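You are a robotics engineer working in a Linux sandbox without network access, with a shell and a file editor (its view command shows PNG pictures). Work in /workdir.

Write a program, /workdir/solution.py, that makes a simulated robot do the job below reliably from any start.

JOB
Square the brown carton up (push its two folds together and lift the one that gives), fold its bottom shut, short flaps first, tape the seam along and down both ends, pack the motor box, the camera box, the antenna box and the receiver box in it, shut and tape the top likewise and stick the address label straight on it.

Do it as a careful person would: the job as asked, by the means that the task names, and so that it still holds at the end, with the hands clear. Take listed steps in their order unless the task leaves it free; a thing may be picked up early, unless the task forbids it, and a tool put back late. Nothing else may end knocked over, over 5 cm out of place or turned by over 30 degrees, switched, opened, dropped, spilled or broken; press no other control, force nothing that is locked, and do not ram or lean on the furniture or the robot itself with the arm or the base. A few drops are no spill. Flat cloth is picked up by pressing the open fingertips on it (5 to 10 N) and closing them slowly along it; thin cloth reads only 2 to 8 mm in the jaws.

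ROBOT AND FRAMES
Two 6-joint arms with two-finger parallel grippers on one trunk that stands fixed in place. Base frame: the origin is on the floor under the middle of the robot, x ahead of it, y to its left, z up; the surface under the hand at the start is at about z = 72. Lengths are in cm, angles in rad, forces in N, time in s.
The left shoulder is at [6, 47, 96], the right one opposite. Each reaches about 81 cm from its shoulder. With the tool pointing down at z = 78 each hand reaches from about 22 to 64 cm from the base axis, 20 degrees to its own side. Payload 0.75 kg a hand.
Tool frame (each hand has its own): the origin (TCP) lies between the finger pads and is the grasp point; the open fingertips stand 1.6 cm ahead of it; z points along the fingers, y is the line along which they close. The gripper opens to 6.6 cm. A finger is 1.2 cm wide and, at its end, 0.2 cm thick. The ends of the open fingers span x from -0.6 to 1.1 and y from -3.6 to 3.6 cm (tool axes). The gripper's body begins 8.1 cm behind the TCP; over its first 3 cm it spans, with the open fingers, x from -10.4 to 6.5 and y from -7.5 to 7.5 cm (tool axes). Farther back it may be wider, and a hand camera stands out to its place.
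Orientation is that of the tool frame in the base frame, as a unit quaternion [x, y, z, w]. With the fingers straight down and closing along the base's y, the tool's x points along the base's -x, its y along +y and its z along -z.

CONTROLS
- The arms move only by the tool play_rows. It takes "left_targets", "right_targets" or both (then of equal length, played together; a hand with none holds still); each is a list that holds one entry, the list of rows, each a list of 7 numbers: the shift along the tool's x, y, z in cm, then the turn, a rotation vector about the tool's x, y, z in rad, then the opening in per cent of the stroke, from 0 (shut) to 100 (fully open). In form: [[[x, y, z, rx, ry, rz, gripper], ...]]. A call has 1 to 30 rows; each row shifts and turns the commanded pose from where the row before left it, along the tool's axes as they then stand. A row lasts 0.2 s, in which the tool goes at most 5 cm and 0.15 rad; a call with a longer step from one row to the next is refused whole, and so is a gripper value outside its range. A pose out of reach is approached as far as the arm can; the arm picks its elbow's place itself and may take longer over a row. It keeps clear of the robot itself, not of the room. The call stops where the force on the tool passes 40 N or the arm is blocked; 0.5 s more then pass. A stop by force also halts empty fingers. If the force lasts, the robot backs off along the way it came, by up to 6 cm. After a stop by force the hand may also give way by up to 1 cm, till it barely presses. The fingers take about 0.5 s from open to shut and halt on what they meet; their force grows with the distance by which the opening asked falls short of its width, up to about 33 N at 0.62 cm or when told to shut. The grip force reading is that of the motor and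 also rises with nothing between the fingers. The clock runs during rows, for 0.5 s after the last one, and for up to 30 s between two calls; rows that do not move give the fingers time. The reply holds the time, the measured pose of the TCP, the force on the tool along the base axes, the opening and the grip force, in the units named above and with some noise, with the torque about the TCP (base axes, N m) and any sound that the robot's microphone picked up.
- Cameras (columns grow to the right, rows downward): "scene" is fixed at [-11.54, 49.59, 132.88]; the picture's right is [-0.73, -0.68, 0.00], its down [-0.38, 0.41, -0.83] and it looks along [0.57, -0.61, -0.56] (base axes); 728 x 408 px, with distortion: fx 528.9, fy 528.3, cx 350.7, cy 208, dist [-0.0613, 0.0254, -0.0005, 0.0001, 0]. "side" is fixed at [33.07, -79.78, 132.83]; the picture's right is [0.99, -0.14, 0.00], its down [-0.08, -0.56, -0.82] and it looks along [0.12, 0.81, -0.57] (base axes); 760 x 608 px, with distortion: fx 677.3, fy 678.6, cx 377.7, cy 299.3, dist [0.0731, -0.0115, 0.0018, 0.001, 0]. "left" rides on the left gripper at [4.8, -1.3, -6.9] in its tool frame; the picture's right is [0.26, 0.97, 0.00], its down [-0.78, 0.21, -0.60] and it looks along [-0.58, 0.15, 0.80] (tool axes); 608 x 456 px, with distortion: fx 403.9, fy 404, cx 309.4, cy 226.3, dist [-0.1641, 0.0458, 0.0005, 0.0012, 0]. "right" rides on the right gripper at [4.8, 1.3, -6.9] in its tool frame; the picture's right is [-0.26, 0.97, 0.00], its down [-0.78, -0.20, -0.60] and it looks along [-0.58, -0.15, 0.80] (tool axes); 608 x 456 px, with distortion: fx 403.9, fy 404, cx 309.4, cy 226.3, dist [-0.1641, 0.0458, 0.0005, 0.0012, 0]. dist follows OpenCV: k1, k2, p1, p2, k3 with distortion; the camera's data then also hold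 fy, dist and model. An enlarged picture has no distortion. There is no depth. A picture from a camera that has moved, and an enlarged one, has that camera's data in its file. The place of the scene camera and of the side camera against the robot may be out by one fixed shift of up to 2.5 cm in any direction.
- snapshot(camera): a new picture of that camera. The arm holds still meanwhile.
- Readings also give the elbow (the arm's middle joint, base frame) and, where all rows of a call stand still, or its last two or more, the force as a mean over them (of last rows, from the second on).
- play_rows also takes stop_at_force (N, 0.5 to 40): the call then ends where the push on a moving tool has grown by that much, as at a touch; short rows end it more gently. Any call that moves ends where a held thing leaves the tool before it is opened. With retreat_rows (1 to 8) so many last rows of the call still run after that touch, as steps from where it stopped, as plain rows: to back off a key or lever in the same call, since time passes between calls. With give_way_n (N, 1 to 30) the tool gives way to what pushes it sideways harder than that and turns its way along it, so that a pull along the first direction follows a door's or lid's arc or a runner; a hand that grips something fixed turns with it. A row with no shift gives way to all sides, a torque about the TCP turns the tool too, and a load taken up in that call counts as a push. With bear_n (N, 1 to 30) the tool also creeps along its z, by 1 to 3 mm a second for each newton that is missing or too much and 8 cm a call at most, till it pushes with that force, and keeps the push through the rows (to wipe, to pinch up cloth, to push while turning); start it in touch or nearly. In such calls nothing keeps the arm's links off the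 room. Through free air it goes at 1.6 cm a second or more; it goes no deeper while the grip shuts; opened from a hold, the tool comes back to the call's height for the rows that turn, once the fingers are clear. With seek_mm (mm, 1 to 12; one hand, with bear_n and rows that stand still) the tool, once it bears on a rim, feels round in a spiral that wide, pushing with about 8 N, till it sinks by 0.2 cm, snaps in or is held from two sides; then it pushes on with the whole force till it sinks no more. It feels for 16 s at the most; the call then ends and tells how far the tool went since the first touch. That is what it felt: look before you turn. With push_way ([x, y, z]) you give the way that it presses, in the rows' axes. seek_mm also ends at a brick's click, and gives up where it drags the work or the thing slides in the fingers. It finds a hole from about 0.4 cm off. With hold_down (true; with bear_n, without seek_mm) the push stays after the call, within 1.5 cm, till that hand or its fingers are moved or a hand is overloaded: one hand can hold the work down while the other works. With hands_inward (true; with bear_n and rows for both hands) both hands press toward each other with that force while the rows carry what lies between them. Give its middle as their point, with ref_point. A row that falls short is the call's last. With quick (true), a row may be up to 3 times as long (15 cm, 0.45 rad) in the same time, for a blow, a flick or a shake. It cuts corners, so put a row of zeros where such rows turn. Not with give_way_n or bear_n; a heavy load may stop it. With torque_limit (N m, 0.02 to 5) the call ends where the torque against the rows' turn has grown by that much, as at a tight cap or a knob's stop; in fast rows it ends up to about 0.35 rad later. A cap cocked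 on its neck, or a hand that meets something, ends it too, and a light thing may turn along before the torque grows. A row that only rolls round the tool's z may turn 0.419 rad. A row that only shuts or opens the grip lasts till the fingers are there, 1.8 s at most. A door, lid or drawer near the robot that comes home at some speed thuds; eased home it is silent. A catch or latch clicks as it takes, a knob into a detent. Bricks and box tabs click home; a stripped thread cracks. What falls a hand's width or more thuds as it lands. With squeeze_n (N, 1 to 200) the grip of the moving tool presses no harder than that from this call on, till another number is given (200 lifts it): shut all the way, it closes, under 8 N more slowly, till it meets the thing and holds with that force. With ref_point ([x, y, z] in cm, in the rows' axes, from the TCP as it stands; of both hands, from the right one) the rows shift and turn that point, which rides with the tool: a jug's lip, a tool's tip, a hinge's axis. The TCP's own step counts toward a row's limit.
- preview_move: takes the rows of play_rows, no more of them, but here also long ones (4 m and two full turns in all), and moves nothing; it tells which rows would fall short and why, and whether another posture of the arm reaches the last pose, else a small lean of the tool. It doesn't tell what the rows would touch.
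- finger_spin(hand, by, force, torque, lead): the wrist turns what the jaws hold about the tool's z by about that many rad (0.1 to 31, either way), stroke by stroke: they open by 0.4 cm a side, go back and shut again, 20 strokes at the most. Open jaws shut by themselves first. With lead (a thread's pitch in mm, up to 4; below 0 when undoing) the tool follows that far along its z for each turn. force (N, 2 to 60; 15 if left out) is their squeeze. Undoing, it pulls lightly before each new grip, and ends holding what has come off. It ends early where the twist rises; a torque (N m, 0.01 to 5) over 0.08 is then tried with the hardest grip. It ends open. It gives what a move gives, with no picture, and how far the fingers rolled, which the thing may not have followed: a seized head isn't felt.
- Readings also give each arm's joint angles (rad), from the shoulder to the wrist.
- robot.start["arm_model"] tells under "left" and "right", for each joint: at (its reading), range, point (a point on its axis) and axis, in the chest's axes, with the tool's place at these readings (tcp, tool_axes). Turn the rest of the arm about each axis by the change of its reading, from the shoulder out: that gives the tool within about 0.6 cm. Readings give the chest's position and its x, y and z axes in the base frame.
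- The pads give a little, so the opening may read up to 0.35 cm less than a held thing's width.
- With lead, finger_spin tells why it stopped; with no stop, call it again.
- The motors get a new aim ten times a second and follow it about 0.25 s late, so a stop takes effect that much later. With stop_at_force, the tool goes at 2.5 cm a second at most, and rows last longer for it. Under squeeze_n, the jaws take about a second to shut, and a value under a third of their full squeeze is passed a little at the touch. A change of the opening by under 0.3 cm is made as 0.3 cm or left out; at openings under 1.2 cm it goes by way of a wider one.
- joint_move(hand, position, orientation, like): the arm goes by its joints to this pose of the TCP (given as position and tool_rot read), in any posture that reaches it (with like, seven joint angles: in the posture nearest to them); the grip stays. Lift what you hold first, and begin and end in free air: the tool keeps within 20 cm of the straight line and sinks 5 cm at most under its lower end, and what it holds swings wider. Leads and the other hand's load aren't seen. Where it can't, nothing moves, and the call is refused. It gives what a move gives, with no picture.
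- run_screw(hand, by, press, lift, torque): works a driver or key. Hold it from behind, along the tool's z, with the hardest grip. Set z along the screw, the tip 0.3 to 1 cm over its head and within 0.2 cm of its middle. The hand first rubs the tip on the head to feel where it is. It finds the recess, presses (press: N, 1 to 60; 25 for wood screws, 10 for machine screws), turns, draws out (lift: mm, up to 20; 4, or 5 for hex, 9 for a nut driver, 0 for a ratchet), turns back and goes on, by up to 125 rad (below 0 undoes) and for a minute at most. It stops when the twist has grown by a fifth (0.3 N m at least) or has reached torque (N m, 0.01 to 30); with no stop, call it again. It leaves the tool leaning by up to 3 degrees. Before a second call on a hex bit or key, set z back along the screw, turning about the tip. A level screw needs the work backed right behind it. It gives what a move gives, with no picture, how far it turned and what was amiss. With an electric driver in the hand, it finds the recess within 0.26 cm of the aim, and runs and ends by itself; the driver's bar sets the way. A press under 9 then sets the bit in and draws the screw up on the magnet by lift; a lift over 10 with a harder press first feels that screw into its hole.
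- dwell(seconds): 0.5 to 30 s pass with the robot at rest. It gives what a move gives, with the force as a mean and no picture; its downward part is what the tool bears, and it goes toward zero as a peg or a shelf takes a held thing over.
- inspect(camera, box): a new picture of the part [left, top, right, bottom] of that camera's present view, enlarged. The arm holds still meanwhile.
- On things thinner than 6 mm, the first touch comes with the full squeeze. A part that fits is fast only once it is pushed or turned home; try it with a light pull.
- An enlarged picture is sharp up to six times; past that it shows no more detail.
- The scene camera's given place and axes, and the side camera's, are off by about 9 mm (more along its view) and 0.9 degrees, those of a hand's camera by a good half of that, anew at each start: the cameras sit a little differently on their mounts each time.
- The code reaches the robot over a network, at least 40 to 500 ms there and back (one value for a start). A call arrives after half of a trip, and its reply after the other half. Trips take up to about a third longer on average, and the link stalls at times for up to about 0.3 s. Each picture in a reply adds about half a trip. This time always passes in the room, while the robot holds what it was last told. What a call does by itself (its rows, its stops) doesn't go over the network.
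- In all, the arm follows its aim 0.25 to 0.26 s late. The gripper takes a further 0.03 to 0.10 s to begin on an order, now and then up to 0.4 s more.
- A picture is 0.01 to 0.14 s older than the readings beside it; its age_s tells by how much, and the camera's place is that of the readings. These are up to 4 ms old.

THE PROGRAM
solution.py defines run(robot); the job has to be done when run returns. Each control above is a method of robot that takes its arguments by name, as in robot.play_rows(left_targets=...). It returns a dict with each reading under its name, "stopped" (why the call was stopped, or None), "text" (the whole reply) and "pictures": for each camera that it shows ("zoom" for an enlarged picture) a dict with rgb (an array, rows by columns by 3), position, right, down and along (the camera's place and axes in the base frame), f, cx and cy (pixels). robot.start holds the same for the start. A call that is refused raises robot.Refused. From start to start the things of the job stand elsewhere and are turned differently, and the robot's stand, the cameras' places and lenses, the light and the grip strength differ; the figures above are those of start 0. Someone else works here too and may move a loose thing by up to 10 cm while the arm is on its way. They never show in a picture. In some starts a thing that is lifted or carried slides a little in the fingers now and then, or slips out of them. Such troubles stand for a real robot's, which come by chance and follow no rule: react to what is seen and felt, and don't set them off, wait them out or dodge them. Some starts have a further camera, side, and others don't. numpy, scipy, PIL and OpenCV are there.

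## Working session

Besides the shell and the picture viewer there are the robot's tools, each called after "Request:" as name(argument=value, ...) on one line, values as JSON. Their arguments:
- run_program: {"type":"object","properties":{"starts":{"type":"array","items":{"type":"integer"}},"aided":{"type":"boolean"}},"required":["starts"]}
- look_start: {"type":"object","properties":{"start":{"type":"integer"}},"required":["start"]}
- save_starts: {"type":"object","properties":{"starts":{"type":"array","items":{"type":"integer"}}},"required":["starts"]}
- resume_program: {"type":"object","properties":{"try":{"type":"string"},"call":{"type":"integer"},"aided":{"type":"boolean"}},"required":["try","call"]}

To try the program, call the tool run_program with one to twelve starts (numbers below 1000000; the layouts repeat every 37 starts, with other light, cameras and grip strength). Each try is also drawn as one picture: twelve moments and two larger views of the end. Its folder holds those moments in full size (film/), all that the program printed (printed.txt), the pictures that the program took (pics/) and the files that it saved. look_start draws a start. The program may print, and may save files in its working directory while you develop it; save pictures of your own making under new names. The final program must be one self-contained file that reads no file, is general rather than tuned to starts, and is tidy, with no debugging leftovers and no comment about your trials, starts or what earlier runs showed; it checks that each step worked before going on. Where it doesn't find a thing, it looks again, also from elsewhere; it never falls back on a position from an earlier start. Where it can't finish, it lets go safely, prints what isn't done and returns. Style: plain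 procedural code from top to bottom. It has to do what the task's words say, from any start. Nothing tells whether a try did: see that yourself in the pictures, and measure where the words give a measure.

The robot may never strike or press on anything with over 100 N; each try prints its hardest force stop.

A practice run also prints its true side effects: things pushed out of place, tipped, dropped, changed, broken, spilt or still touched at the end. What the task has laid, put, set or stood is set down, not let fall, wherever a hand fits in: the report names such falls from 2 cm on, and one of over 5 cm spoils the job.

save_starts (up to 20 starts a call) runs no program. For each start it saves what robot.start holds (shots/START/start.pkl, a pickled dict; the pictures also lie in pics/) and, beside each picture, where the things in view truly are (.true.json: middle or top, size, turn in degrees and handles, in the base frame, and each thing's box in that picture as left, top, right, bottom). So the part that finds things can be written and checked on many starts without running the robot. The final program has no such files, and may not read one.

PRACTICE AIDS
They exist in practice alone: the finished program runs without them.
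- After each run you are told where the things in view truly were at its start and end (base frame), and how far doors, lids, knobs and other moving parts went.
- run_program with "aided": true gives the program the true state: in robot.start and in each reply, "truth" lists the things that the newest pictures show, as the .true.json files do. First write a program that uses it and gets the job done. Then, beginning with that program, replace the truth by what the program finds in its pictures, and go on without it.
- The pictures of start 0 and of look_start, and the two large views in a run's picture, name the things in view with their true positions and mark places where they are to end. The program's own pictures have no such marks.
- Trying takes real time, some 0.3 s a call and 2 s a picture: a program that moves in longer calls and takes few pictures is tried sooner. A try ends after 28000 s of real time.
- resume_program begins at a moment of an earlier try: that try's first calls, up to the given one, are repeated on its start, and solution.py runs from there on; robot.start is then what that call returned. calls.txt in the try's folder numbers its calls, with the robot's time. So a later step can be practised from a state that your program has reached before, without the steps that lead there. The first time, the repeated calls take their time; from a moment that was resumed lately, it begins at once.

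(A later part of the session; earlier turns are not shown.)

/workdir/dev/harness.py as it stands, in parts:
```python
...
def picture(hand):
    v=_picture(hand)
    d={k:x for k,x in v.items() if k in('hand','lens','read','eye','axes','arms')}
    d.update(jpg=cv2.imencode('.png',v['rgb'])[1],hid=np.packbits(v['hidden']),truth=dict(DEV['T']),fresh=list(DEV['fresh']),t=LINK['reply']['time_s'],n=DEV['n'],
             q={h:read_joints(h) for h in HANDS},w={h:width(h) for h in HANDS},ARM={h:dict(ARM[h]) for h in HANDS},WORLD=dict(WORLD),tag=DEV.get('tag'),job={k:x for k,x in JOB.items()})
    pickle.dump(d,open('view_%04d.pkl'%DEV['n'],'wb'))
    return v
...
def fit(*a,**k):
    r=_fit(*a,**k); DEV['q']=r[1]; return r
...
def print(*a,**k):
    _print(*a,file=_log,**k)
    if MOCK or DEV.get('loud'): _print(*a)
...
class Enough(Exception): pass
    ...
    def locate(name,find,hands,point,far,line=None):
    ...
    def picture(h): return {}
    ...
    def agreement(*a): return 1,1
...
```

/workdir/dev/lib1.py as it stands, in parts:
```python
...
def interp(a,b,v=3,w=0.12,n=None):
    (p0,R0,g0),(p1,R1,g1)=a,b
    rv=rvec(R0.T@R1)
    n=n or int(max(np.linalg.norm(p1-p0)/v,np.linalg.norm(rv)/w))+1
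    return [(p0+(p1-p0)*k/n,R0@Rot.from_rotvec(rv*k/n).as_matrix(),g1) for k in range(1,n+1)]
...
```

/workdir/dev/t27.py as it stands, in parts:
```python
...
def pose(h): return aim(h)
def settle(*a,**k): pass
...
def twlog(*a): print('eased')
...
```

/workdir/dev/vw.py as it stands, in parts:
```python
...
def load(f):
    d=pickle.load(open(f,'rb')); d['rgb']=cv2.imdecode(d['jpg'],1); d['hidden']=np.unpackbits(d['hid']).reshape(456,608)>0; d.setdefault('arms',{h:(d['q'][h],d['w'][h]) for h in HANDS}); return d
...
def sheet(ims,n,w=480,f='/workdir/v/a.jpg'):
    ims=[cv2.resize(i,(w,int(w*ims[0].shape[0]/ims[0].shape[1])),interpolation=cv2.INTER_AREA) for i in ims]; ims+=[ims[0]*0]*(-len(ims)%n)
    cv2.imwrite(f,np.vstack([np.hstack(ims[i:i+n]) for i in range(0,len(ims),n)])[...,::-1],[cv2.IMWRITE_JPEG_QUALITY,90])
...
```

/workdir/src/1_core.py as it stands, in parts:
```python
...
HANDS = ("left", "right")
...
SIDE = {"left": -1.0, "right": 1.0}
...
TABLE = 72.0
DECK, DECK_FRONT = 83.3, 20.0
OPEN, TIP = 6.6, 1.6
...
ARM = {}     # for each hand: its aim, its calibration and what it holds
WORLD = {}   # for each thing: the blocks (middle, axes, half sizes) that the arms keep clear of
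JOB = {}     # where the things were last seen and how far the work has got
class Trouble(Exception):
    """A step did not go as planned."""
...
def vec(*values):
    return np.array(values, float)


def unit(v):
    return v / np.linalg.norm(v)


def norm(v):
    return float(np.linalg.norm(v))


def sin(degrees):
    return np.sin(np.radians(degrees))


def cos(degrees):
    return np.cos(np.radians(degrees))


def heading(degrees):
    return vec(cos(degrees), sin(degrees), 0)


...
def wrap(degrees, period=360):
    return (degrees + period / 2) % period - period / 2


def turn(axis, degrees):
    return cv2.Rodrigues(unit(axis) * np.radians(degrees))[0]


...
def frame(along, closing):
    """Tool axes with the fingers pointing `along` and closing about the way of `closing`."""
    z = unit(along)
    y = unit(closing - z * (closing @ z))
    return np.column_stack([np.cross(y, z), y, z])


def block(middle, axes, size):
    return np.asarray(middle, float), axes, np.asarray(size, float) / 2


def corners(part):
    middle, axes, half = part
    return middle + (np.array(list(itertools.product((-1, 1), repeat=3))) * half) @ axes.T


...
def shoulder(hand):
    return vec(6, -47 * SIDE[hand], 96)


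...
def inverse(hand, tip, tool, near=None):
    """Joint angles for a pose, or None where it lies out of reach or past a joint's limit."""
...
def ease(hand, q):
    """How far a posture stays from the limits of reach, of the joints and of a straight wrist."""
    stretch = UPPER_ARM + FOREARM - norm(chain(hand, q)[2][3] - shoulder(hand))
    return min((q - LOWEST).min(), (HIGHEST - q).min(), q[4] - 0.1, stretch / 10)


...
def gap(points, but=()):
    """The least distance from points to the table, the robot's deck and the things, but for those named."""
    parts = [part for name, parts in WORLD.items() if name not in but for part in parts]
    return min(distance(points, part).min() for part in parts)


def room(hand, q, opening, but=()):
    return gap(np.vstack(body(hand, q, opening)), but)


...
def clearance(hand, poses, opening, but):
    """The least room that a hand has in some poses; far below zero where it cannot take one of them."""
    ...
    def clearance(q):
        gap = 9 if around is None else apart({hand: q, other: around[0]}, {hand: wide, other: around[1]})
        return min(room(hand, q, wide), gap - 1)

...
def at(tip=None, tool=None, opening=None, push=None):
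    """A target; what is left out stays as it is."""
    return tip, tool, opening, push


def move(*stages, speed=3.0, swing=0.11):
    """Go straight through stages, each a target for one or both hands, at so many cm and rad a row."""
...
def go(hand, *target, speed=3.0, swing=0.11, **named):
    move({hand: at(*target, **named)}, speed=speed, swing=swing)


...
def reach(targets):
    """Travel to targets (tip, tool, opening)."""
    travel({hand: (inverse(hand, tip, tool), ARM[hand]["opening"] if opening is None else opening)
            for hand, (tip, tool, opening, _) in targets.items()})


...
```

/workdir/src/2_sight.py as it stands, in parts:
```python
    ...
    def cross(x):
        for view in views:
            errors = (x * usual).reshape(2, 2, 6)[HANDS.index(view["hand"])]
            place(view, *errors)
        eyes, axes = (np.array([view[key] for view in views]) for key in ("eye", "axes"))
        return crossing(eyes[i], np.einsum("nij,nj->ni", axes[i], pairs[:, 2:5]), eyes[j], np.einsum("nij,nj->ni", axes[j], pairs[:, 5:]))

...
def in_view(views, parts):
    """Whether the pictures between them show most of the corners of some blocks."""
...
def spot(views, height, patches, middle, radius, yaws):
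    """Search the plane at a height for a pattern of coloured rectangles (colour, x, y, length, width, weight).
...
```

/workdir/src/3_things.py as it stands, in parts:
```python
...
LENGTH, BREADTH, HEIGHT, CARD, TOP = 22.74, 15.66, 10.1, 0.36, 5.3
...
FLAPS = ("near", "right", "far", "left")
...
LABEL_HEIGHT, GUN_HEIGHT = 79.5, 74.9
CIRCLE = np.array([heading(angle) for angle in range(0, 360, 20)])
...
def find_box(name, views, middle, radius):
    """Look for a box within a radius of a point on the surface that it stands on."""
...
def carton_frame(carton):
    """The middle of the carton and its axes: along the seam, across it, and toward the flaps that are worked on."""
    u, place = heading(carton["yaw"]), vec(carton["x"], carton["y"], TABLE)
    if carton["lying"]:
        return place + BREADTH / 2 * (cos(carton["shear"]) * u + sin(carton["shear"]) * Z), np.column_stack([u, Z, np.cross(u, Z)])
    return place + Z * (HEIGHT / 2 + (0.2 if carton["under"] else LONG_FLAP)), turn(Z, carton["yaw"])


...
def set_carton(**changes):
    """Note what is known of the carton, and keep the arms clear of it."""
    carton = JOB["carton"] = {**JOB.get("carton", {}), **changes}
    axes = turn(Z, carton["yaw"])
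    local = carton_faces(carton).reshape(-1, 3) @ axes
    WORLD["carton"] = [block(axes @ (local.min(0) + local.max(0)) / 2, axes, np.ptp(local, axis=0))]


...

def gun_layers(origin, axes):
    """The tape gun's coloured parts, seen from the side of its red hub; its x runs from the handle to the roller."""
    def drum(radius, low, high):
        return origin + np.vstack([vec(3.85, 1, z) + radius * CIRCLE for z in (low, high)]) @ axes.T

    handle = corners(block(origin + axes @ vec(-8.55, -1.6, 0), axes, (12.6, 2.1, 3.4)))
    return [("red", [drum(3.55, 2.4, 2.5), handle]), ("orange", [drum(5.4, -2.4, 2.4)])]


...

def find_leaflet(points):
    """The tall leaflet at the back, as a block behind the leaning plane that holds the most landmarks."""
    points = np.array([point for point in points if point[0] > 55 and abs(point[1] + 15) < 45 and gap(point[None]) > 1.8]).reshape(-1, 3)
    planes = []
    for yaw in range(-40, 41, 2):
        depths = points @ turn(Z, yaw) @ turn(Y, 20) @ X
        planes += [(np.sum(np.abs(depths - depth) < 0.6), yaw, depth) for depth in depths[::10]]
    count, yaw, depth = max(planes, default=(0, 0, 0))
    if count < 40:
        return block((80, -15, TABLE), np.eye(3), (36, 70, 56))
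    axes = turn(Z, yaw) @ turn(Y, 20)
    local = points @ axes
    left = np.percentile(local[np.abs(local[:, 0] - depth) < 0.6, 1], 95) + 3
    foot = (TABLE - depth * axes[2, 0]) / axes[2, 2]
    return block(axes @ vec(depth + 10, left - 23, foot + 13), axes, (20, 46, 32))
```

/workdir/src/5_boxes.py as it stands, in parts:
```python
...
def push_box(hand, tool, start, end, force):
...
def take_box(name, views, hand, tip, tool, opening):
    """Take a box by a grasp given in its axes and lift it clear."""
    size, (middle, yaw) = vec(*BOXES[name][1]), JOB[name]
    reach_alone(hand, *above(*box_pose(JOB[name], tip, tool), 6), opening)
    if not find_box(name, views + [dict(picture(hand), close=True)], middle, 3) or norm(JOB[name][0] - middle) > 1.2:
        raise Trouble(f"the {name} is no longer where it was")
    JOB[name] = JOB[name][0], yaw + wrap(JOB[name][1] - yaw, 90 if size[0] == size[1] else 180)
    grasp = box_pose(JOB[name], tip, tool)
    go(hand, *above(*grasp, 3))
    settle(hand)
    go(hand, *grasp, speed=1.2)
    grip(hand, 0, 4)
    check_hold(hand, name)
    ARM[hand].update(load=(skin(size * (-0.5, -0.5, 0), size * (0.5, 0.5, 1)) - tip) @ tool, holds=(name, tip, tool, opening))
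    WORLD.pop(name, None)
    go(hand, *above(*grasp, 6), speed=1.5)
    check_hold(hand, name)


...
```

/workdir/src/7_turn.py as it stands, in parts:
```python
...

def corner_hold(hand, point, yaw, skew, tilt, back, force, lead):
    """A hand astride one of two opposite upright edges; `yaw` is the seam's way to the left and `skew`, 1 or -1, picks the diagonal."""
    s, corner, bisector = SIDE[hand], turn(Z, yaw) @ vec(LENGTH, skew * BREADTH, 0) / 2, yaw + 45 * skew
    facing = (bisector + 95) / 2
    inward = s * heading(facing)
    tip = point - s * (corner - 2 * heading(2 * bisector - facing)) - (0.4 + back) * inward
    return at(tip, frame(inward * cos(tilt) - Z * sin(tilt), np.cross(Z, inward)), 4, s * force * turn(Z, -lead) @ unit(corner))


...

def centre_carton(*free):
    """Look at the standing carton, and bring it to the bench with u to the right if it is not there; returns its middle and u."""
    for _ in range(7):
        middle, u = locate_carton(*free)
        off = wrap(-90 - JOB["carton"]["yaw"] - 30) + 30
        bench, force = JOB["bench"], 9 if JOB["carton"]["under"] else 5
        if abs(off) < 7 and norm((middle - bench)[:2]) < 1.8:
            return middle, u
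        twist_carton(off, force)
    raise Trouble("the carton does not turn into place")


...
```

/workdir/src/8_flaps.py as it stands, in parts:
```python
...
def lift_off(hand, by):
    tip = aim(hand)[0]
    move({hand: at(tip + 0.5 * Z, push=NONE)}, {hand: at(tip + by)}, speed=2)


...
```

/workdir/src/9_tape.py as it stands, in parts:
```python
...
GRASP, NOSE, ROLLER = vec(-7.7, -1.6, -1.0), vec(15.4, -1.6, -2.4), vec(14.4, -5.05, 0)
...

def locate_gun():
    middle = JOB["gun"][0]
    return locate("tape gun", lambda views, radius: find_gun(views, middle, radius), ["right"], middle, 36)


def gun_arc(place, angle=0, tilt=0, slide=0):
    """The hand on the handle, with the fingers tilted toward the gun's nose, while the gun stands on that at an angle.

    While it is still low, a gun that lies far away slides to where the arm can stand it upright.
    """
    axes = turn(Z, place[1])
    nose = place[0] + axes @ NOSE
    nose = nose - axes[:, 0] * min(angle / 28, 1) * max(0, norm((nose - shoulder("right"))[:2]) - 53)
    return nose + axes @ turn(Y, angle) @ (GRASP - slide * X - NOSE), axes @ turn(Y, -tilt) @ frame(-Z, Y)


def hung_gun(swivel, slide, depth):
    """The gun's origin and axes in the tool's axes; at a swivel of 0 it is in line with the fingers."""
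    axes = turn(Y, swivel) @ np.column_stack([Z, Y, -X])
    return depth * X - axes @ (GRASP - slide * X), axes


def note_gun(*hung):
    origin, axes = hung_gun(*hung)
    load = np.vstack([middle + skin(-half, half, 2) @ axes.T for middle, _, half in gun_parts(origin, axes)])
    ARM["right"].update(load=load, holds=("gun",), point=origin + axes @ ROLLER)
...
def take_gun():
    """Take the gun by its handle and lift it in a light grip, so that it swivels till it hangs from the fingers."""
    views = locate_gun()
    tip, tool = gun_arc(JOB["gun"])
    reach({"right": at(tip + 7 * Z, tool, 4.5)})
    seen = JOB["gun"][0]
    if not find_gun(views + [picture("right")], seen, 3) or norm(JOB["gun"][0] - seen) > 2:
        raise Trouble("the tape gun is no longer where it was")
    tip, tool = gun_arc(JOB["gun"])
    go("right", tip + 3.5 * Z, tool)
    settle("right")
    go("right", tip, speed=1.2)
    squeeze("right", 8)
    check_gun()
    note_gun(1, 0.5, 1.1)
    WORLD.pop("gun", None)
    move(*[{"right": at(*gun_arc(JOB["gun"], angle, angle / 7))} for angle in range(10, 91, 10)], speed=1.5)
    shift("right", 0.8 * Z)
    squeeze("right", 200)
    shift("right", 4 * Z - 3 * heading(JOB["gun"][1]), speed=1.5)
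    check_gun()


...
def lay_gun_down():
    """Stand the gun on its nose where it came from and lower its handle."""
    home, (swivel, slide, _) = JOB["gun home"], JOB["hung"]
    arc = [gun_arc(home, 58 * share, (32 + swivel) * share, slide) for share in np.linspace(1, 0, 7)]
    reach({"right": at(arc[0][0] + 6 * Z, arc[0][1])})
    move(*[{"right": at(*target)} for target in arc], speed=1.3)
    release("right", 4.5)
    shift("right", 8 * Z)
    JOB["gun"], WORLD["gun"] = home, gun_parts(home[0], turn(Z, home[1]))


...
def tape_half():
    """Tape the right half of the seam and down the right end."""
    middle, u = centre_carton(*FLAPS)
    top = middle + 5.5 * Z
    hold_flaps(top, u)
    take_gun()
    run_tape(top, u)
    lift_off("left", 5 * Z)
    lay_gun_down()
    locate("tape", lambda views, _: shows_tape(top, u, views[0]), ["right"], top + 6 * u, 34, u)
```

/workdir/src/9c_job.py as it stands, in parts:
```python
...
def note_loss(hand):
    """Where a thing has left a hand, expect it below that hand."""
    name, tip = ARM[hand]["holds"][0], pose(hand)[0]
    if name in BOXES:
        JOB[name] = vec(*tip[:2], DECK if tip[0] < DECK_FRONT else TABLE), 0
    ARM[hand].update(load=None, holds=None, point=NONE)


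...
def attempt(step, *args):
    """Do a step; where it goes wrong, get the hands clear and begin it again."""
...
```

```bash
cd /workdir; python3 - <<'P'
s=open('src/7_turn.py').read()
a=s.index('def corner_hold('); b=s.index('def centre_carton(')
new='''def corner_hold(hand, point, twist, share, tilt, back, force):
    """A hand astride an upright edge, a share of the way through a twist; it turns half as far as the carton, about the finger that pushes.

    A twist is the seam's way to the left at the start, the diagonal that is held (1 or -1) and the angle to turn by.
    """
    (start, skew, step), s, spread = twist, SIDE[hand], 6.2
    way, yaw = np.copysign(1, step), start + share * step
    bisector, inset = yaw + 45 * skew, spread * sin(45 + way * (start + 45 * skew - 95) / 2) + 0.3
    finger = turn(Z, yaw) @ vec(LENGTH, skew * BREADTH, 0) / 2 - inset * heading(bisector + 45 * way)
    outward = heading((bisector + 95) / 2)
    tip = finger + way * spread / 2 * np.cross(Z, outward) + (0.5 + back) * heading(bisector)
    tool = frame(s * outward * cos(tilt) - Z * sin(tilt), s * np.cross(Z, outward))
    return at(point - s * tip, tool, spread, s * force * turn(Z, -np.clip(share * step, -12, 12)) @ unit(finger))


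def twist_carton(twist, goal, force):
    """Turn the standing carton while sliding it to a place; returns whether the hands can reach to do so."""
    middle, shares = carton_frame(JOB["carton"])[0], np.linspace(0, 1, 12)

    def hold(hand, tilts, k, back=0.0, force=0.0, rise=0.0):
        point = middle + (3 + rise) * Z + k * (goal - middle) * (1, 1, 0)
        return corner_hold(hand, point, twist, k, np.interp(k, (0, 1), tilts), back, force)

    def merit(hand, tilts):
        poses = [hold(hand, tilts, *place)[:2] for place in [(0, 3, 0, 5), (0, 2.5), *zip(shares), (1, 2.5), (1, 3, 0, 5)]]
        clear = clearance(hand, poses, OPEN, ("carton",))
        if clear < 0.5:
            return clear - 9
        return min(0.25, *[ease(hand, inverse(hand, *target)) for target in poses]) - 0.001 * abs(tilts[0] - tilts[1]) - 0.001 * tilts[0]

    def stage(*place):
        return {hand: hold(hand, tilts[hand], *place) for hand in HANDS}

    tilts = {hand: max(itertools.product((30, 40, 50, 60, 70), repeat=2), key=partial(merit, hand)) for hand in HANDS}
    print('   twist', np.round(twist), tilts, [round(merit(hand, tilts[hand]), 2) for hand in HANDS])
    if min(merit(hand, tilts[hand]) for hand in HANDS) < -10:
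        return False
    reach(stage(0, 3, 0, 5))
    move(stage(0, 2.2))
    settle(*HANDS, within=0.3)
    move(stage(0), *[stage(0, 0, force)] * 2, speed=0.7)
    move(*[stage(k, 0, force) for k in shares], speed=1.4)
    move(stage(1)); twlog('eased', twist[0] + twist[2])
    move(stage(1, 2.5), speed=1.4)
    move(stage(1, 3, 0, 5))
    set_carton(x=goal[0], y=goal[1], yaw=JOB["carton"]["yaw"] + twist[2])
    return True


def fetch_carton():
    """Draw a carton that stands out of reach of the two hands toward the bench, with one hand's fingertips on its folded flaps."""
    middle, u = carton_frame(JOB["carton"])[0], heading(JOB["carton"]["yaw"])
    toward = (JOB["bench"] - middle) * (1, 1, 0)
    start = middle + 5.5 * Z + np.copysign(3, toward @ np.cross(Z, u)) * np.cross(Z, u)
    hand = min(HANDS, key=lambda hand: norm(start - shoulder(hand)))
    if min(JOB["carton"]["near"], JOB["carton"]["far"]) < 39:
        raise Trouble("the carton stands out of reach")
    push_box(hand, frame(0.35 * unit((start - shoulder(hand)) * (1, 1, 0)) - Z, u), start, start + toward, 7)
    set_carton(x=JOB["bench"][0], y=JOB["bench"][1])


def bring_carton(by):
    """Bring the standing carton to the bench, turning it by as much of an angle as one hold allows.

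    Between two holds it stands farther from the robot's deck, if there is room.
    """
    twists = []
    for skew, (least, most) in itertools.product((1, -1), ((48, 158), (70, 130))):
        diagonal = 102 + wrap(JOB["carton"]["yaw"] + 34.6 * skew - 102, 180)
        if 40 < diagonal < 164:
            twists.append((diagonal - 34.6 * skew, skew, np.clip(by, least - diagonal, most - diagonal)))
    for twist in sorted(twists, key=lambda twist: abs(by - twist[2])):
        places = np.linspace(vec(39.5, -10, TABLE), JOB["bench"], 6) if abs(by - twist[2]) > 7 else []
        goal = next((place for place in places if gap(place + 14 * CIRCLE + 4 * Z, ("table", "carton")) > 1.5), JOB["bench"])
        if twist_carton(twist, goal, 9 if JOB["carton"]["under"] else 5):
            return
    fetch_carton()


'''
s=s[:a]+new+s[b:]
s=s.replace('''        bench, force = JOB["bench"], 9 if JOB["carton"]["under"] else 5
        if abs(off) < 7 and norm((middle - bench)[:2]) < 1.8:
            return middle, u
        twist_carton(off, force)''','''        if abs(off) < 7 and norm((middle - JOB["bench"])[:2]) < 1.8:
            return middle, u
        bring_carton(off)''')
open('src/7_turn.py','w').write(s)
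P
cat dev/t27.py; grep -n "TROUBLE\|gun" runs/135_start33/log.txt | tail -22 | cut -c1-170; cat dev/vw.py; cat dev/gv.py
```

```text
from ld import *
for n in (280,292,296):
    d=pickle.load(open('/workdir/runs/135_start11/view_%04d.pkl'%n,'rb'))
    print(n,{h:[x.round(1) for x in (forward(h,d['q'][h])[0],forward(h,d['q'][h])[1][:,2]*10,d['q'][h])] for h in HANDS}, d['job']['carton']['x'],d['job']['carton']['y'],d['job']['carton']['yaw'],d['job']['bench'])
d=pickle.load(open('/workdir/runs/135_start11/view_0280.pkl','rb')); ARM.update(d['ARM']); WORLD.update(d['WORLD']); JOB.update(d['job']); set_carton(x=39.9,y=-9.7,yaw=-166.8)
LOG=[]
def play(tracks,**o):
    n=max(len(t) for t in tracks.values())
    print('play',n)
    for k in sorted({0,n//4,n//2,3*n//4,n-1}):
        print('    ',*[f"{h[0]} {forward(h,t[min(k,len(t)-1)][0])[0].round(1)} z{forward(h,t[min(k,len(t)-1)][0])[1][:,2].round(1)} q4 {t[min(k,len(t)-1)][0][4]:.2f}" for h,t in tracks.items()])
    for h,t in tracks.items(): ARM[h].update(q=t[-1][0],opening=t[-1][1],push=t[-1][2])
def pose(h): return aim(h)
def settle(*a,**k): pass
def learn(h): pass
def twlog(*a): print('eased')
twist_carton(76.8,5)
d=pickle.load(open('/workdir/runs/135_start11/view_0292.pkl','rb'))
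travel({h:(d['ARM'][h]['q'],OPEN) for h in HANDS})
85:     598.0 gun err [-0.9 -0.2] yaw -1.0 q=0.85 cpu 0.2 (old)
86:     600.6 gun err [-1.  -0.4] yaw -0.7 q=0.63 cpu 0.3 
105:TROUBLE 665.4 call 338 tape_half:1782 > lay_gun_down:1719 > reach:492 > travel:2263 > travel:481 > play:2246 > play:376 stopped in row 5 (right hand): the held thing 
110:     687.6 find_gun gun NOT FOUND q=-0.28
111:     692.4 find_gun gun NOT FOUND q=0.82
112:     695.2 find_gun gun NOT FOUND q=0.77
113:     701.0 find_gun gun NOT FOUND q=-0.17
114:TROUBLE 701.0 call 357 tape_half:1779 > take_gun:1666 > locate_gun:1637 > locate:986 the tape gun is not to be seen
117:tape half: the tape gun is not to be seen
119:     724.0 find_gun gun NOT FOUND q=-0.37
120:     728.5 find_gun gun NOT FOUND q=0.79
121:     735.7 gun err [17.2  1.8] yaw -179.5 q=0.52 cpu 0.2 (old)
122:     742.4 find_gun gun NOT FOUND q=0.01
123:TROUBLE 742.4 call 377 tape_half:1779 > take_gun:1671 the tape gun is no longer where it was
126:tape half: the tape gun is no longer where it was
128:     765.1 find_gun gun NOT FOUND q=-0.43
129:     768.7 find_gun gun NOT FOUND q=0.28
130:     770.4 find_gun gun NOT FOUND q=0.56
131:     771.8 find_gun gun NOT FOUND q=0.56
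132:TROUBLE 771.8 call 394 tape_half:1779 > take_gun:1666 > locate_gun:1637 > locate:986 the tape gun is not to be seen
135:tape half: the tape gun is not to be seen
137:Stopped, because the tape gun is not to be seen. Not done: taping the bottom, packing the boxes, shutting the top, taping the top, sticking the label on.
from ld import *
import os
def load(f):
    d=pickle.load(open(f,'rb')); d['rgb']=cv2.imdecode(d['jpg'],1); d['hidden']=np.unpackbits(d['hid']).reshape(456,608)>0; d.setdefault('arms',{h:(d['q'][h],d['w'][h]) for h in HANDS}); return d
def start_of(run): return int(run.rstrip('/').split('start')[-1])
def surveyed(run,redo=False):
    run='/workdir/runs/'+run; V=[load(f) for f in sorted(glob.glob(run+'/view_*.pkl'))][:16]
    c=pickle.load(open(run+'/ck_survey.pkl','rb')); ARM.update(c['ARM']); LINK['reply']=c['reply']; WORLD.clear()
    if redo or not os.path.exists(run+'/cal.pkl'):
        P=calibrate(V); pickle.dump((P,{h:(ARM[h]['offset'],ARM[h]['mount'],ARM[h]['white']) for h in HANDS}),open(run+'/cal.pkl','wb'))
    P,cal=pickle.load(open(run+'/cal.pkl','rb'))
    for h in HANDS: ARM[h]['offset'],ARM[h]['mount'],ARM[h]['white']=cal[h]
    for v in V: place(v,*cal[v['hand']][:2]); hide_arms(v,14)
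    T=dict(c['T']); T.update({k:v for k,v in things(start_of(run)%37).items() if k not in T})
    return V,P,T
def tblock(t): return block(t['centre'],turn(Z,t['yaw']),t['size'])
def outline(im,v,pts,col=(0,255,0)):
    if ((pts-v['eye'])@v['axes'][:,2]).min()<1: return
    cv2.polylines(im,[cv2.convexHull(np.round(project(v,pts)*8).astype(np.int32))],True,col,1,cv2.LINE_AA,3)
def sheet(ims,n,w=480,f='/workdir/v/a.jpg'):
    ims=[cv2.resize(i,(w,int(w*ims[0].shape[0]/ims[0].shape[1])),interpolation=cv2.INTER_AREA) for i in ims]; ims+=[ims[0]*0]*(-len(ims)%n)
    cv2.imwrite(f,np.vstack([np.hstack(ims[i:i+n]) for i in range(0,len(ims),n)])[...,::-1],[cv2.IMWRITE_JPEG_QUALITY,90])
RUNS=[os.path.basename(os.path.dirname(f)) for f in sorted(glob.glob('/workdir/runs/*/ck_survey.pkl'))]
#!/usr/bin/env python3
"gv.py RUN.. : views of the hanging gun"
from vw import *
ims=[]
for r in sys.argv[1:]:
  for run in glob.glob('/workdir/runs/'+r+'*'):
    k=0
    for f in sorted(glob.glob(run+'/view_*.pkl')):
        d=pickle.load(open(f,'rb'))
        if d['ARM']['right'].get('holds')==('gun',) and d['hand']=='right' and k<int(os.environ.get('N',3)):
            k+=1; v=load(f); ARM.update(v['ARM']); im=v['rgb'].copy(); tip,tool=forward('right',v['q']['right']+ARM['right']['offset'])
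            t=v['truth']['red tape gun']
            o,ax=hung_gun(*v["job"]["hung"])
            for c,sh in gun_layers(tip+tool@o,tool@ax):
                for p in sh: outline(im,v,p)
            cv2.putText(im,'%s %d w%.2f'%(run[-9:],v['n'],v['w']['right']),(4,22),0,0.8,(255,255,0),2); ims.append(im)
            print(run[-9:],v['n'],'centre',((np.array(t['centre'])-tip)@tool).round(1),'handle',((np.array(t['handles'][0])-tip)@tool).round(1),'red tape gun' in v['fresh'])
sheet(ims,4,400)
```

```bash
cd /workdir/dev; cat > t28.py <<'P'
from vw import *
ims=[]
for f in sorted(glob.glob('/workdir/runs/135_start33/view_*.pkl')):
    n=int(f[-8:-4])
    if 340<n<380:
        v=load(f); t=v['truth']['red tape gun']; print(n,v['eye'].round(0),t['centre'],t['yaw'],t.get('tilt'),t['handles'],'red tape gun' in v['fresh'])
        im=v['rgb'].copy(); cv2.putText(im,str(n),(4,22),0,0.8,(255,255,0),2); ims.append(im)
sheet(ims,4,400)
P
python3 t28.py; sed -n 104,108p ../runs/135_start33/log.txt | cut -c1-250
```

```text
344 [ 39.  18. 115.] [36.7, -32.3, 107.6] 84.0 90 [[36.4, -36.3, 116.2]] False
345 [ 39. -37. 116.] [36.7, -32.3, 107.6] 84.0 90 [[36.4, -36.3, 116.2]] False
350 [ 43. -37. 105.] [36.7, -32.3, 107.6] 84.0 90 [[36.4, -36.3, 116.2]] False
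352 [ 57. -56. 114.] [36.7, -32.3, 107.6] 84.0 90 [[36.4, -36.3, 116.2]] False
354 [ 44. -81. 117.] [36.7, -32.3, 107.6] 84.0 90 [[36.4, -36.3, 116.2]] False
357 [ 28. -46. 128.] [36.7, -32.3, 107.6] 84.0 90 [[36.4, -36.3, 116.2]] False
363 [ 40.  19. 115.] [36.7, -32.3, 107.6] 84.0 90 [[36.4, -36.3, 116.2]] False
364 [ 40. -37. 116.] [36.7, -32.3, 107.6] 84.0 90 [[36.4, -36.3, 116.2]] False
369 [ 38. -46. 109.] [36.7, -32.3, 107.6] 84.0 90 [[36.4, -36.3, 116.2]] False
371 [ 37. -67. 114.] [36.7, -32.3, 107.6] 84.0 90 [[36.4, -36.3, 116.2]] False
374 [ 10. -55. 111.] [36.7, -32.3, 107.6] 84.0 90 [[36.4, -36.3, 116.2]] False
377 [ 55. -18.  88.] [55.2, -30.0, 74.7] -80.0 176 [[55.3, -20.5, 74.1]] True
      665.4 STOP stopped in row 5 (right hand): the held thing left the tool; the commanded pose is now the measured one
TROUBLE 665.4 call 338 tape_half:1782 > lay_gun_down:1719 > reach:492 > travel:2263 > travel:481 > play:2246 > play:376 stopped in row 5 (right hand): the held thing left the tool; the commanded pose is now the measured one
   at t=665.4 l p=[39.5 -2.2 94.9] p-aim=[0. 0. 0.] lag=[0 0 0 0 0 0] F=[-1. -0. -0.] w=4.98
   at t=665.4 r p=[ 44.8 -46.6 106.1] p-aim=[0. 0. 0.] lag=[0 0 0 0 0 0] F=[-0.  0.  0.] w=0.0
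tape half: stopped in row 5 (right hand): the held thing left the tool; the commanded pose is now the measured one
```

View /workdir/v/a.jpg

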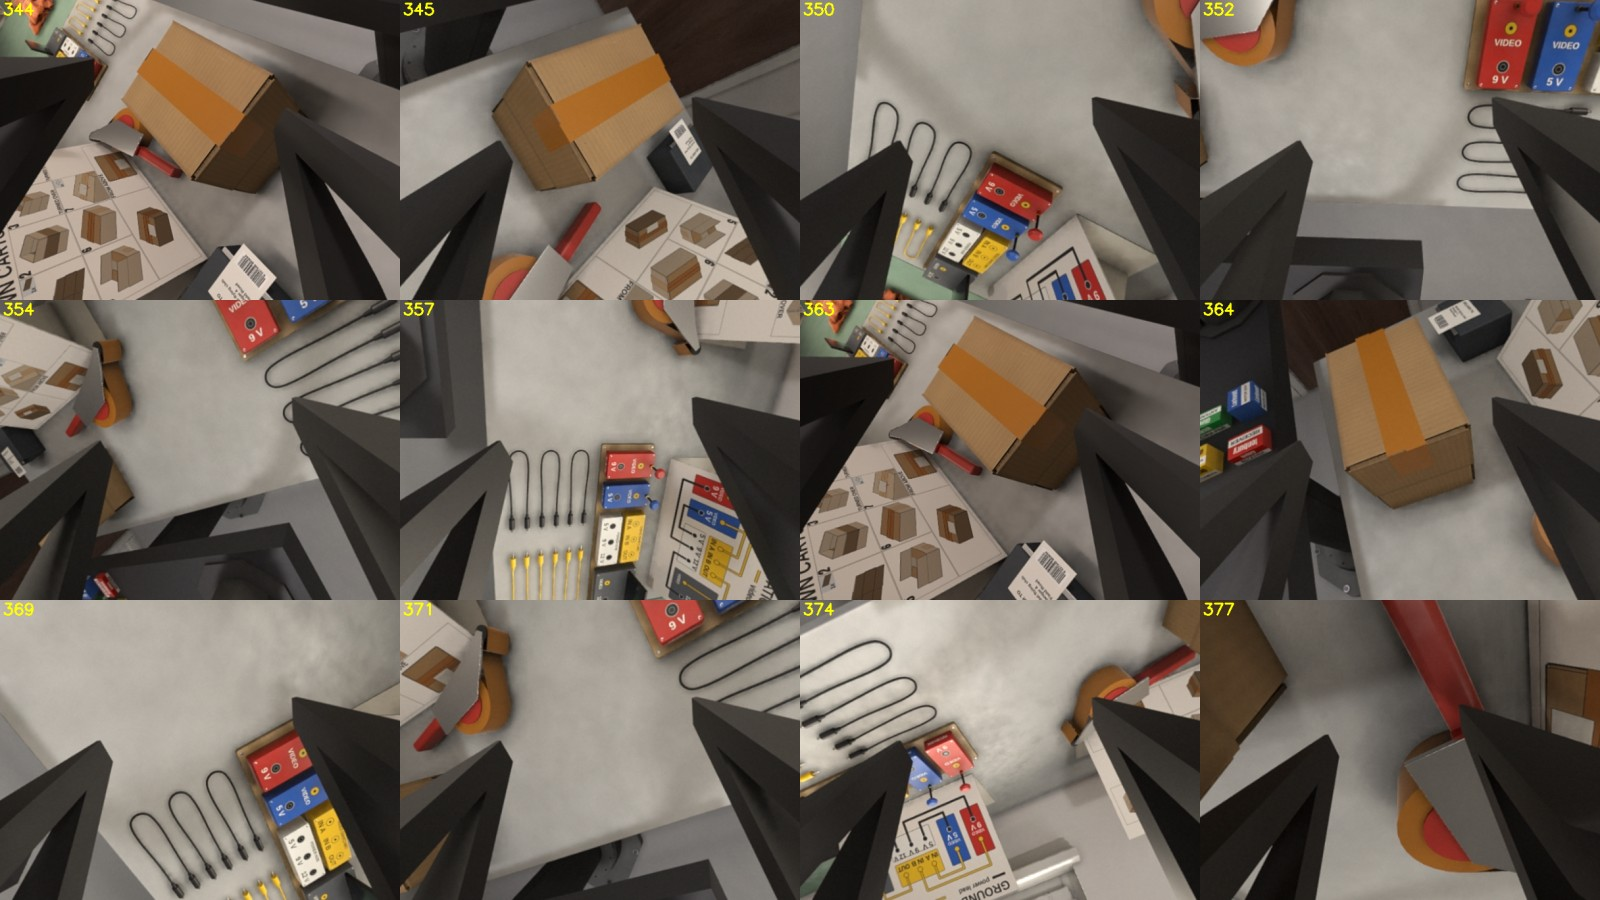

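```bash
cd /workdir; cat > dev/ed.py <<'P'
def sub(f,a,b):
    s=open('/workdir/src/'+f).read(); assert s.count(a)==1,(f,a,s.count(a)); open('/workdir/src/'+f,'w').write(s.replace(a,b))
def span(f,a,b,new):
    s=open('/workdir/src/'+f).read(); i=s.index(a); j=s.index(b,i) if b else len(s); open('/workdir/src/'+f,'w').write(s[:i]+new+s[j:])
P
python3 - <<'P'
import sys; sys.path.insert(0,'/workdir/dev')
from ed import *
span('3_things.py','def gun_layers(','def find_leaflet(','''def gun_frame(origin, yaw, up):
    """The origin and axes of the lying tape gun: x runs from the handle to the roller, z points up (1) or down (-1) from its open side."""
    return origin, turn(Z, yaw) * (1, up, up)


def gun_layers(origin, axes):
    """The tape gun's coloured parts as seen from above; where its side plate lies on top, it hides most of the roll."""
    def drum(radius, low, high):
        points = np.vstack([vec(3.85, 1, z * axes[2, 2]) + radius * CIRCLE for z in (low, high)])
        points[:, 1] = points[:, 1].clip(min=-9 if axes[2, 2] > 0 else 2.3)
        return origin + points @ axes.T

    handle = corners(block(origin + axes @ vec(-8.55, -1.6, 0), axes, (12.6, 2.1, 3.4)))
    return [("red", [drum(3.55, 2.4, 2.5), handle]), ("orange", [drum(5.4, -2.4, 2.4)])]


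def gun_parts(origin, axes):
    parts = [((-8.5, -1.6, 0), (12.8, 2.2, 3.6)), ((3.85, 1, 0), (10.7, 6, 5.8)), ((3.85, 1, 0), (6, 10.7, 5.8)), ((11.4, -3.2, 0), (8.6, 6.1, 5.8))]
    return [block(origin + axes @ middle, axes, size) for middle, size in parts]


def fit_gun(views, origin, yaw, up):
    """The gun's place near a guess, and how well it fits."""
    def model(x, y, yaw):
        return gun_layers(*gun_frame(vec(x, y, GUN_HEIGHT), yaw, up))

    (x, y, yaw), quality = fit(views, model, (*origin[:2], yaw), (0.6, 0.6, 3), 0.2)
    return (vec(x, y, GUN_HEIGHT), yaw, up), quality


def set_gun(place):
    JOB["gun"], WORLD["gun"] = place, gun_parts(*gun_frame(*place))


def find_gun(views, middle, radius):
    """Look for the tape gun, lying on either side, within a radius of a point."""
    rolls = {1: [("red", 3.85, 1, 5, 5, 1), ("orange", 3.85, 1, 11, 11, 1.5)], -1: [("red", 3.85, -3.3, 4, 2, 0.5), ("orange", 3.85, -4.5, 9, 4, 1)]}
    fits = []
    for up, roll in rolls.items():
        patches = roll + [("red", -8.5, -1.6 * up, 12, 2, 1), ("red", -8.5, -1.6 * up, 14, 7, -1)]
        *origin, yaw = spot(views, TABLE + 4.5, patches, middle, radius, range(-180, 180, 5))
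        fits.append(fit_gun(views, origin, yaw, up))
    place, quality = max(fits, key=lambda found: agreement(views, gun_layers(*gun_frame(*found[0])))[0])
    parts = gun_parts(*gun_frame(*place))
    total, count = agreement(views, [("red", [corners((*parts[0][:2], parts[0][2] + (0, 2.5, 0)))])])
    print('   gun', place, 'q %.2f halo %.2f' % (quality, total / (count + 1)), [round(q, 2) for _, q in fits])
    if quality < 0.5 or not -0.6 * count < total < 0.3 * count or not in_view(views, parts[:2]):
        return False
    set_gun(place)
    return True


''')
span('9_tape.py','def locate_gun(','def hung_gun(','''def locate_gun():
    middle, seen = JOB["gun"][0], []

    def find(views, radius):
        seen.extend(views)
        return find_gun(seen, middle, 1.2 * radius)

    locate("tape gun", find, ["right"], middle, 36)
    return seen


def gun_arc(place, angle=0, tilt=0, slide=0):
    """The hand on the handle, with the fingers tilted toward the gun's nose, while the gun stands on that at an angle.

    While it is still low, a gun that lies far away slides to where the arm can stand it upright.
    """
    origin, yaw, up = place
    axes = turn(Z, yaw)
    nose = origin + axes @ (NOSE * (1, up, 1))
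    outward = (nose - shoulder("right")) * (1, 1, 0)
    nose = nose - (heading(yaw) if heading(yaw) @ unit(outward) > 0.5 else unit(outward)) * min(angle / 28, 1) * max(0, norm(outward) - 53)
    return nose + axes @ turn(Y, angle) @ (GRASP - slide * X - NOSE), axes @ turn(Y, -tilt) @ frame(-Z, up * Y)


''')
span('9_tape.py','''    reach({"right": at(tip + 7 * Z, tool, 4.5)})''','''    tip, tool = gun_arc(JOB["gun"])
    go(''','''    if clearance("right", [(tip + rise * Z, tool) for rise in (0, 3, 7)], 4.5, ("gun",)) < -1:
        raise Trouble("the right hand cannot get at the tape gun")
    reach({"right": at(tip + 7 * Z, tool, 4.5)})
    close = picture("right")
    place, _ = fit_gun(views + [close], *JOB["gun"])
    total, count = agreement([close], gun_layers(*gun_frame(*place))[:1])
    print('   close %.2f %d' % (total / (count + 1), count), place[0] - JOB["gun"][0], place[1] - JOB["gun"][1])
    if total < 0 or norm(place[0] - JOB["gun"][0]) > 2:
        raise Trouble("the tape gun is no longer where it was")
    set_gun(place)
''')
sub('9_tape.py','''    JOB["gun"], WORLD["gun"] = home, gun_parts(home[0], turn(Z, home[1]))
''','''    set_gun(home)


def put_gun_back():
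    """Lay the gun down; where it has slipped from the hand, pick it up first."""
    if not ARM["right"]["holds"] and JOB["gun"] is not JOB["gun home"]:
        take_gun()
    if ARM["right"]["holds"]:
        lay_gun_down()
''')
sub('9_tape.py','''    middle, u = centre_carton(*FLAPS)
    top = middle + 5.5 * Z
''','''    if "gun" not in WORLD:
        locate_gun()
    middle, u = centre_carton(*FLAPS)
    top = middle + 5.5 * Z
''')
sub('9_tape.py','''    lift_off("left", 5 * Z)
    lay_gun_down()
''','''    lift_off("left", 5 * Z)
    attempt(put_gun_back)
''')
span('9c_job.py','''    name, tip = ARM[hand]["holds"][0]''','''    ARM[hand].update(load=None''','''    name, (tip, tool) = ARM[hand]["holds"][0], pose(hand)
    x, y, _ = tip + tool @ ARM[hand]["load"].mean(0)
    JOB[name] = vec(x, y, DECK if x < DECK_FRONT else TABLE), 0
''')
sub('5_boxes.py','''    if not find_box(name, views + [dict(picture(hand), close=True)], middle, 3) or norm(JOB[name][0] - middle) > 1.2:
        raise Trouble(f"the {name} is no longer where it was")
    JOB[name] = JOB[name][0], yaw + wrap(JOB[name][1] - yaw, 90 if size[0] == size[1] else 180)
''','''    found = find_box(name, views + [dict(picture(hand), close=True)], middle, 3)
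    turned = wrap(JOB[name][1] - yaw, 90 if size[0] == size[1] else 180)
    if not found or norm(JOB[name][0] - middle) > 1.2 or abs(turned) > 15:
        raise Trouble(f"the {name} is no longer where it was")
    JOB[name] = JOB[name][0], yaw + turned
''')
P
grep -n "holds" src/9b_label.py; cat dev/ld.py
cat > dev/t29.py <<'P'
from vw import *
import ld
for run in sorted(glob.glob('/workdir/runs/135_*')):
    fs=sorted(glob.glob(run+'/view_*.pkl')); out=[]
    if run.endswith('33'):
        V={int(f[-8:-4]):load(f) for f in fs if 340<int(f[-8:-4])<380}; ARM.update(V[350]['ARM'])
        for ns,m,r in (((350,),(45,-55),14),((350,352),(45,-55),22),((350,352,354),(45,-55),31),((350,352,354,357),(45,-55),38),((345,),(45,-40),22),((344,345),(45,-40),22),((357,),(40,-70),14),((350,),(40,-75),14)):
            print(ns,find_gun([V[n] for n in ns],vec(*m,72),r))
P
cd dev; python3 t29.py
```

```text
112:    """Lay the label on the top and straighten it; the right hand holds it down while the left one comes off its glue."""
"load the sources as one namespace: from ld import *"
import glob,pickle,json,sys,time
for _f in sorted(glob.glob('/workdir/src/[0-9]*.py')): exec(compile(open(_f).read(),_f,'exec'),globals())
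np.set_printoptions(precision=2,suppress=True,linewidth=200)
def things(s):
    T={}
    for f in sorted(glob.glob(f'/workdir/shots/{s}/pics/*.true.json')):
        for t in json.load(open(f))['things']: T[t['name']]=t
    return T
class Still:
    def __init__(s,r): s.start=r
    def snapshot(s,camera): return s.start
def plates(c):
    out=[]
    for f in carton_faces(c):
        a,b=f[1]-f[0],f[3]-f[0]; ax=np.column_stack([unit(a),unit(b),unit(np.cross(a,b))]); out.append(block(f.mean(0),ax,(norm(a),norm(b),0.36)))
    return out
PN=['Nw','Nf','Nu','Rw','Rf','Ru','Fw','Ff','Fu','Lw','Lf','Lu']; BN=['f-','f+','rail','lens','D405','wrist','arm','load']
def touch(hand,tip,tool,opening,c,skip=1.5):
    ARM.setdefault(hand,dict(load=None)); q=inverse(hand,tip,tool)
    if q is None: return 'None'
    best=[]
    for n,part in zip(BN,body(hand,q,opening)):
        if n[0]=='f': part=part[(tip-part)@tool[:,2]>skip]
        best+=[(distance(part,p).min(),n,m) for p,m in zip(plates(c),PN)]
    f=min(b for b in best if b[1][0]=='f'); r=min(b for b in best if b[1][0]!='f')
    return 'e%.2f q6 %.1f %s/%s %.1f %s/%s %.1f'%(ease(hand,q),q[5],f[1],f[2],f[0],r[1],r[2],r[0])
def report(tag,stage,c,skip=1.5):
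    qs={h:inverse(h,*stage[h][:2]) for h in stage}
    t=[touch(h,*stage[h][:2],stage[h][2] or 0,c,skip) for h in stage]
    print(tag,' | '.join(t),'| apart %.1f'%apart(qs,{h:stage[h][2] or 0 for h in HANDS}) if len(qs)==2 and all(q is not None for q in qs.values()) else '')
def CART(x=39.5,y=-10,yaw=-90,**k): return {**dict(x=x,y=y,yaw=yaw,lying=False,shear=90,**UNFOLDED),**k}
   gun (array([ 57.37, -56.99,  74.9 ]), np.float64(91.10385827937918), -1) q -0.23 halo -0.45 [np.float64(-0.27), np.float64(-0.23)]
(350,) False
   gun (array([ 68.79, -34.89,  74.9 ]), np.float64(-40.96223475418677), 1) q 0.00 halo -1.00 [np.float64(0.0), np.float64(-0.13)]
(350, 352) False
   gun (array([ 54.48, -30.3 ,  74.9 ]), np.float64(-71.84782313819858), -1) q 0.63 halo -0.62 [np.float64(-0.18), np.float64(0.63)]
(350, 352, 354) False
   gun (array([ 54.65, -30.24,  74.9 ]), np.float64(-74.21036406908911), -1) q 0.67 halo -0.63 [np.float64(-0.18), np.float64(0.67)]
(350, 352, 354, 357) False
   gun (array([ 54.76, -30.45,  74.9 ]), np.float64(-79.12497840059649), -1) q 0.49 halo -0.44 [np.float64(-0.02), np.float64(0.49)]
(345,) False
   gun (array([ 54.91, -30.12,  74.9 ]), np.float64(-78.97930003239732), -1) q 0.54 halo -0.41 [np.float64(0.17), np.float64(0.54)]
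(344, 345) True
   gun (array([ 52.94, -69.85,  74.9 ]), np.float64(149.03070666152263), 1) q -0.08 halo -0.43 [np.float64(-0.08), np.float64(-0.19)]
(357,) False
   gun (array([ 52.76, -68.95,  74.9 ]), np.float64(127.54192077898242), 1) q -0.05 halo -0.32 [np.float64(-0.05), np.float64(-0.3)]
(350,) False
```

```bash
cd /workdir; python3 - <<'P'
import sys; sys.path.insert(0,'/workdir/dev')
from ed import *
span('3_things.py','''    parts = gun_parts(*gun_frame(*place))
    total''','''        return False
    set_gun''','''    if quality < 0.4 or not in_view(views, gun_parts(*gun_frame(*place))[:2]):
''')
P
cat > dev/t29.py <<'P'
from vw import *
E=[]
for run in sorted(glob.glob('/workdir/runs/135_*')):
    fs=sorted(glob.glob(run+'/view_*.pkl')); prev=None; out=[]
    for f in fs[16:]:
        d=pickle.load(open(f,'rb'))
        if d['hand']!='right' or d['ARM']['right']['holds']: continue
        if abs(d['w']['right']-4.5)<0.3 and d['eye'][2]<92 and d['eye'][1]<-30 and 'gun' in d['WORLD']:
            a,b=load(prev),load(f); ARM.update(b['ARM']); t=b['truth']['red tape gun']; t0=time.time()
            ok=find_gun([a],a['job']['gun'][0],14.4)
            if ok:
                place,q=fit_gun([a,b],*JOB['gun']); tot,c=agreement([b],gun_layers(*gun_frame(*place))[:1])
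                out.append('%s %.0f up%d cl %.2f/%d'%((place[0]-t['centre'])[:2].round(1),place[1]-t['yaw'],place[2],tot/(c+1),c))
            else: out.append('NF')
        prev=f
    print(run[-7:],*out,sep=' | ')
print(time.time()-t0)
V={int(f[-8:-4]):load(f) for f in sorted(glob.glob('/workdir/runs/135_start33/view_*.pkl')) if 340<int(f[-8:-4])<380}; ARM.update(V[350]['ARM'])
for ns,m,r in (((350,352,354),(45,-55),31),((357,),(45,-85),20),((350,),(45,-85),20),((350,352,357),(45,-85),20)):
    print(ns,find_gun([V[n] for n in ns],vec(*m,72),r),JOB['gun'])
P
cd dev; python3 t29.py
```

```text
_start0 | [0.2 0.7] 1 up1 cl 0.57/6706 | [0.4 0.7] 1 up1 cl 0.66/6794 | [0.3 0.7] 1 up1 cl 0.63/6768 | [0.4 0.7] 1 up1 cl 0.62/6904
start11 | [-0.2 -0. ] 0 up1 cl 0.93/5643
start13
start15 | [0.1 0.3] -0 up1 cl 0.59/5935 | [0.1 0.3] -0 up1 cl 0.68/6028 | [0.2 0.3] -0 up1 cl 0.66/5984
start20
start23 | [ 0.6 -0.1] 0 up1 cl 0.97/6998 | [ 0.6 -0. ] 1 up1 cl 0.98/6912 | [ 0.6 -0. ] 0 up1 cl 0.97/6630 | [ 0.7 -0.1] 1 up1 cl 0.98/6343 | [ 0.6 -0. ] 1 up1 cl 0.97/6497
start24 | [0.3 0.4] -0 up1 cl 0.74/5887 | [0.4 0.5] 1 up1 cl 0.76/5750 | [0.3 0.5] 1 up1 cl 0.76/5998 | [0.3 0.4] -0 up1 cl 0.77/5579 | [0.3 0.4] -0 up1 cl 0.79/4847
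_start3
start31 | [-1.2  0. ] -1 up1 cl 0.59/5762 | [-1.1 -0.2] -1 up1 cl 0.57/5886
start33 | [-1.  -0.3] -0 up1 cl 0.89/6927 | [-1.  -0.4] -1 up1 cl 0.89/7052
_start6 | [ 0.4 -0.1] 1 up1 cl 0.98/7241 | [ 0.4 -0. ] 0 up1 cl 0.98/7454 | [ 0.3 -0.1] 0 up1 cl 0.97/7498 | [ 0.3 -0.1] 0 up1 cl 0.97/7101 | [ 0.4 -0. ] 0 up1 cl 0.97/7471 | [ 0.4 -0.1] -0 up1 cl 0.97/7456 | [ 0.3 -0. ] 0 up1 cl 0.97/7129
_start8 | [-1.  -0.7] -1 up1 cl 0.62/6664 | [-1.  -0.7] -0 up1 cl 0.64/6571 | [-1.  -0.7] -0 up1 cl 0.62/6700 | [-1.  -0.5] 1 up1 cl 0.63/6688
0.9696133136749268
(350, 352, 354) True (array([ 54.48, -30.3 ,  74.9 ]), np.float64(-71.84782313819858), -1)
(357,) False (array([ 54.48, -30.3 ,  74.9 ]), np.float64(-71.84782313819858), -1)
(350,) False (array([ 54.48, -30.3 ,  74.9 ]), np.float64(-71.84782313819858), -1)
(350, 352, 357) False (array([ 54.48, -30.3 ,  74.9 ]), np.float64(-71.84782313819858), -1)
```

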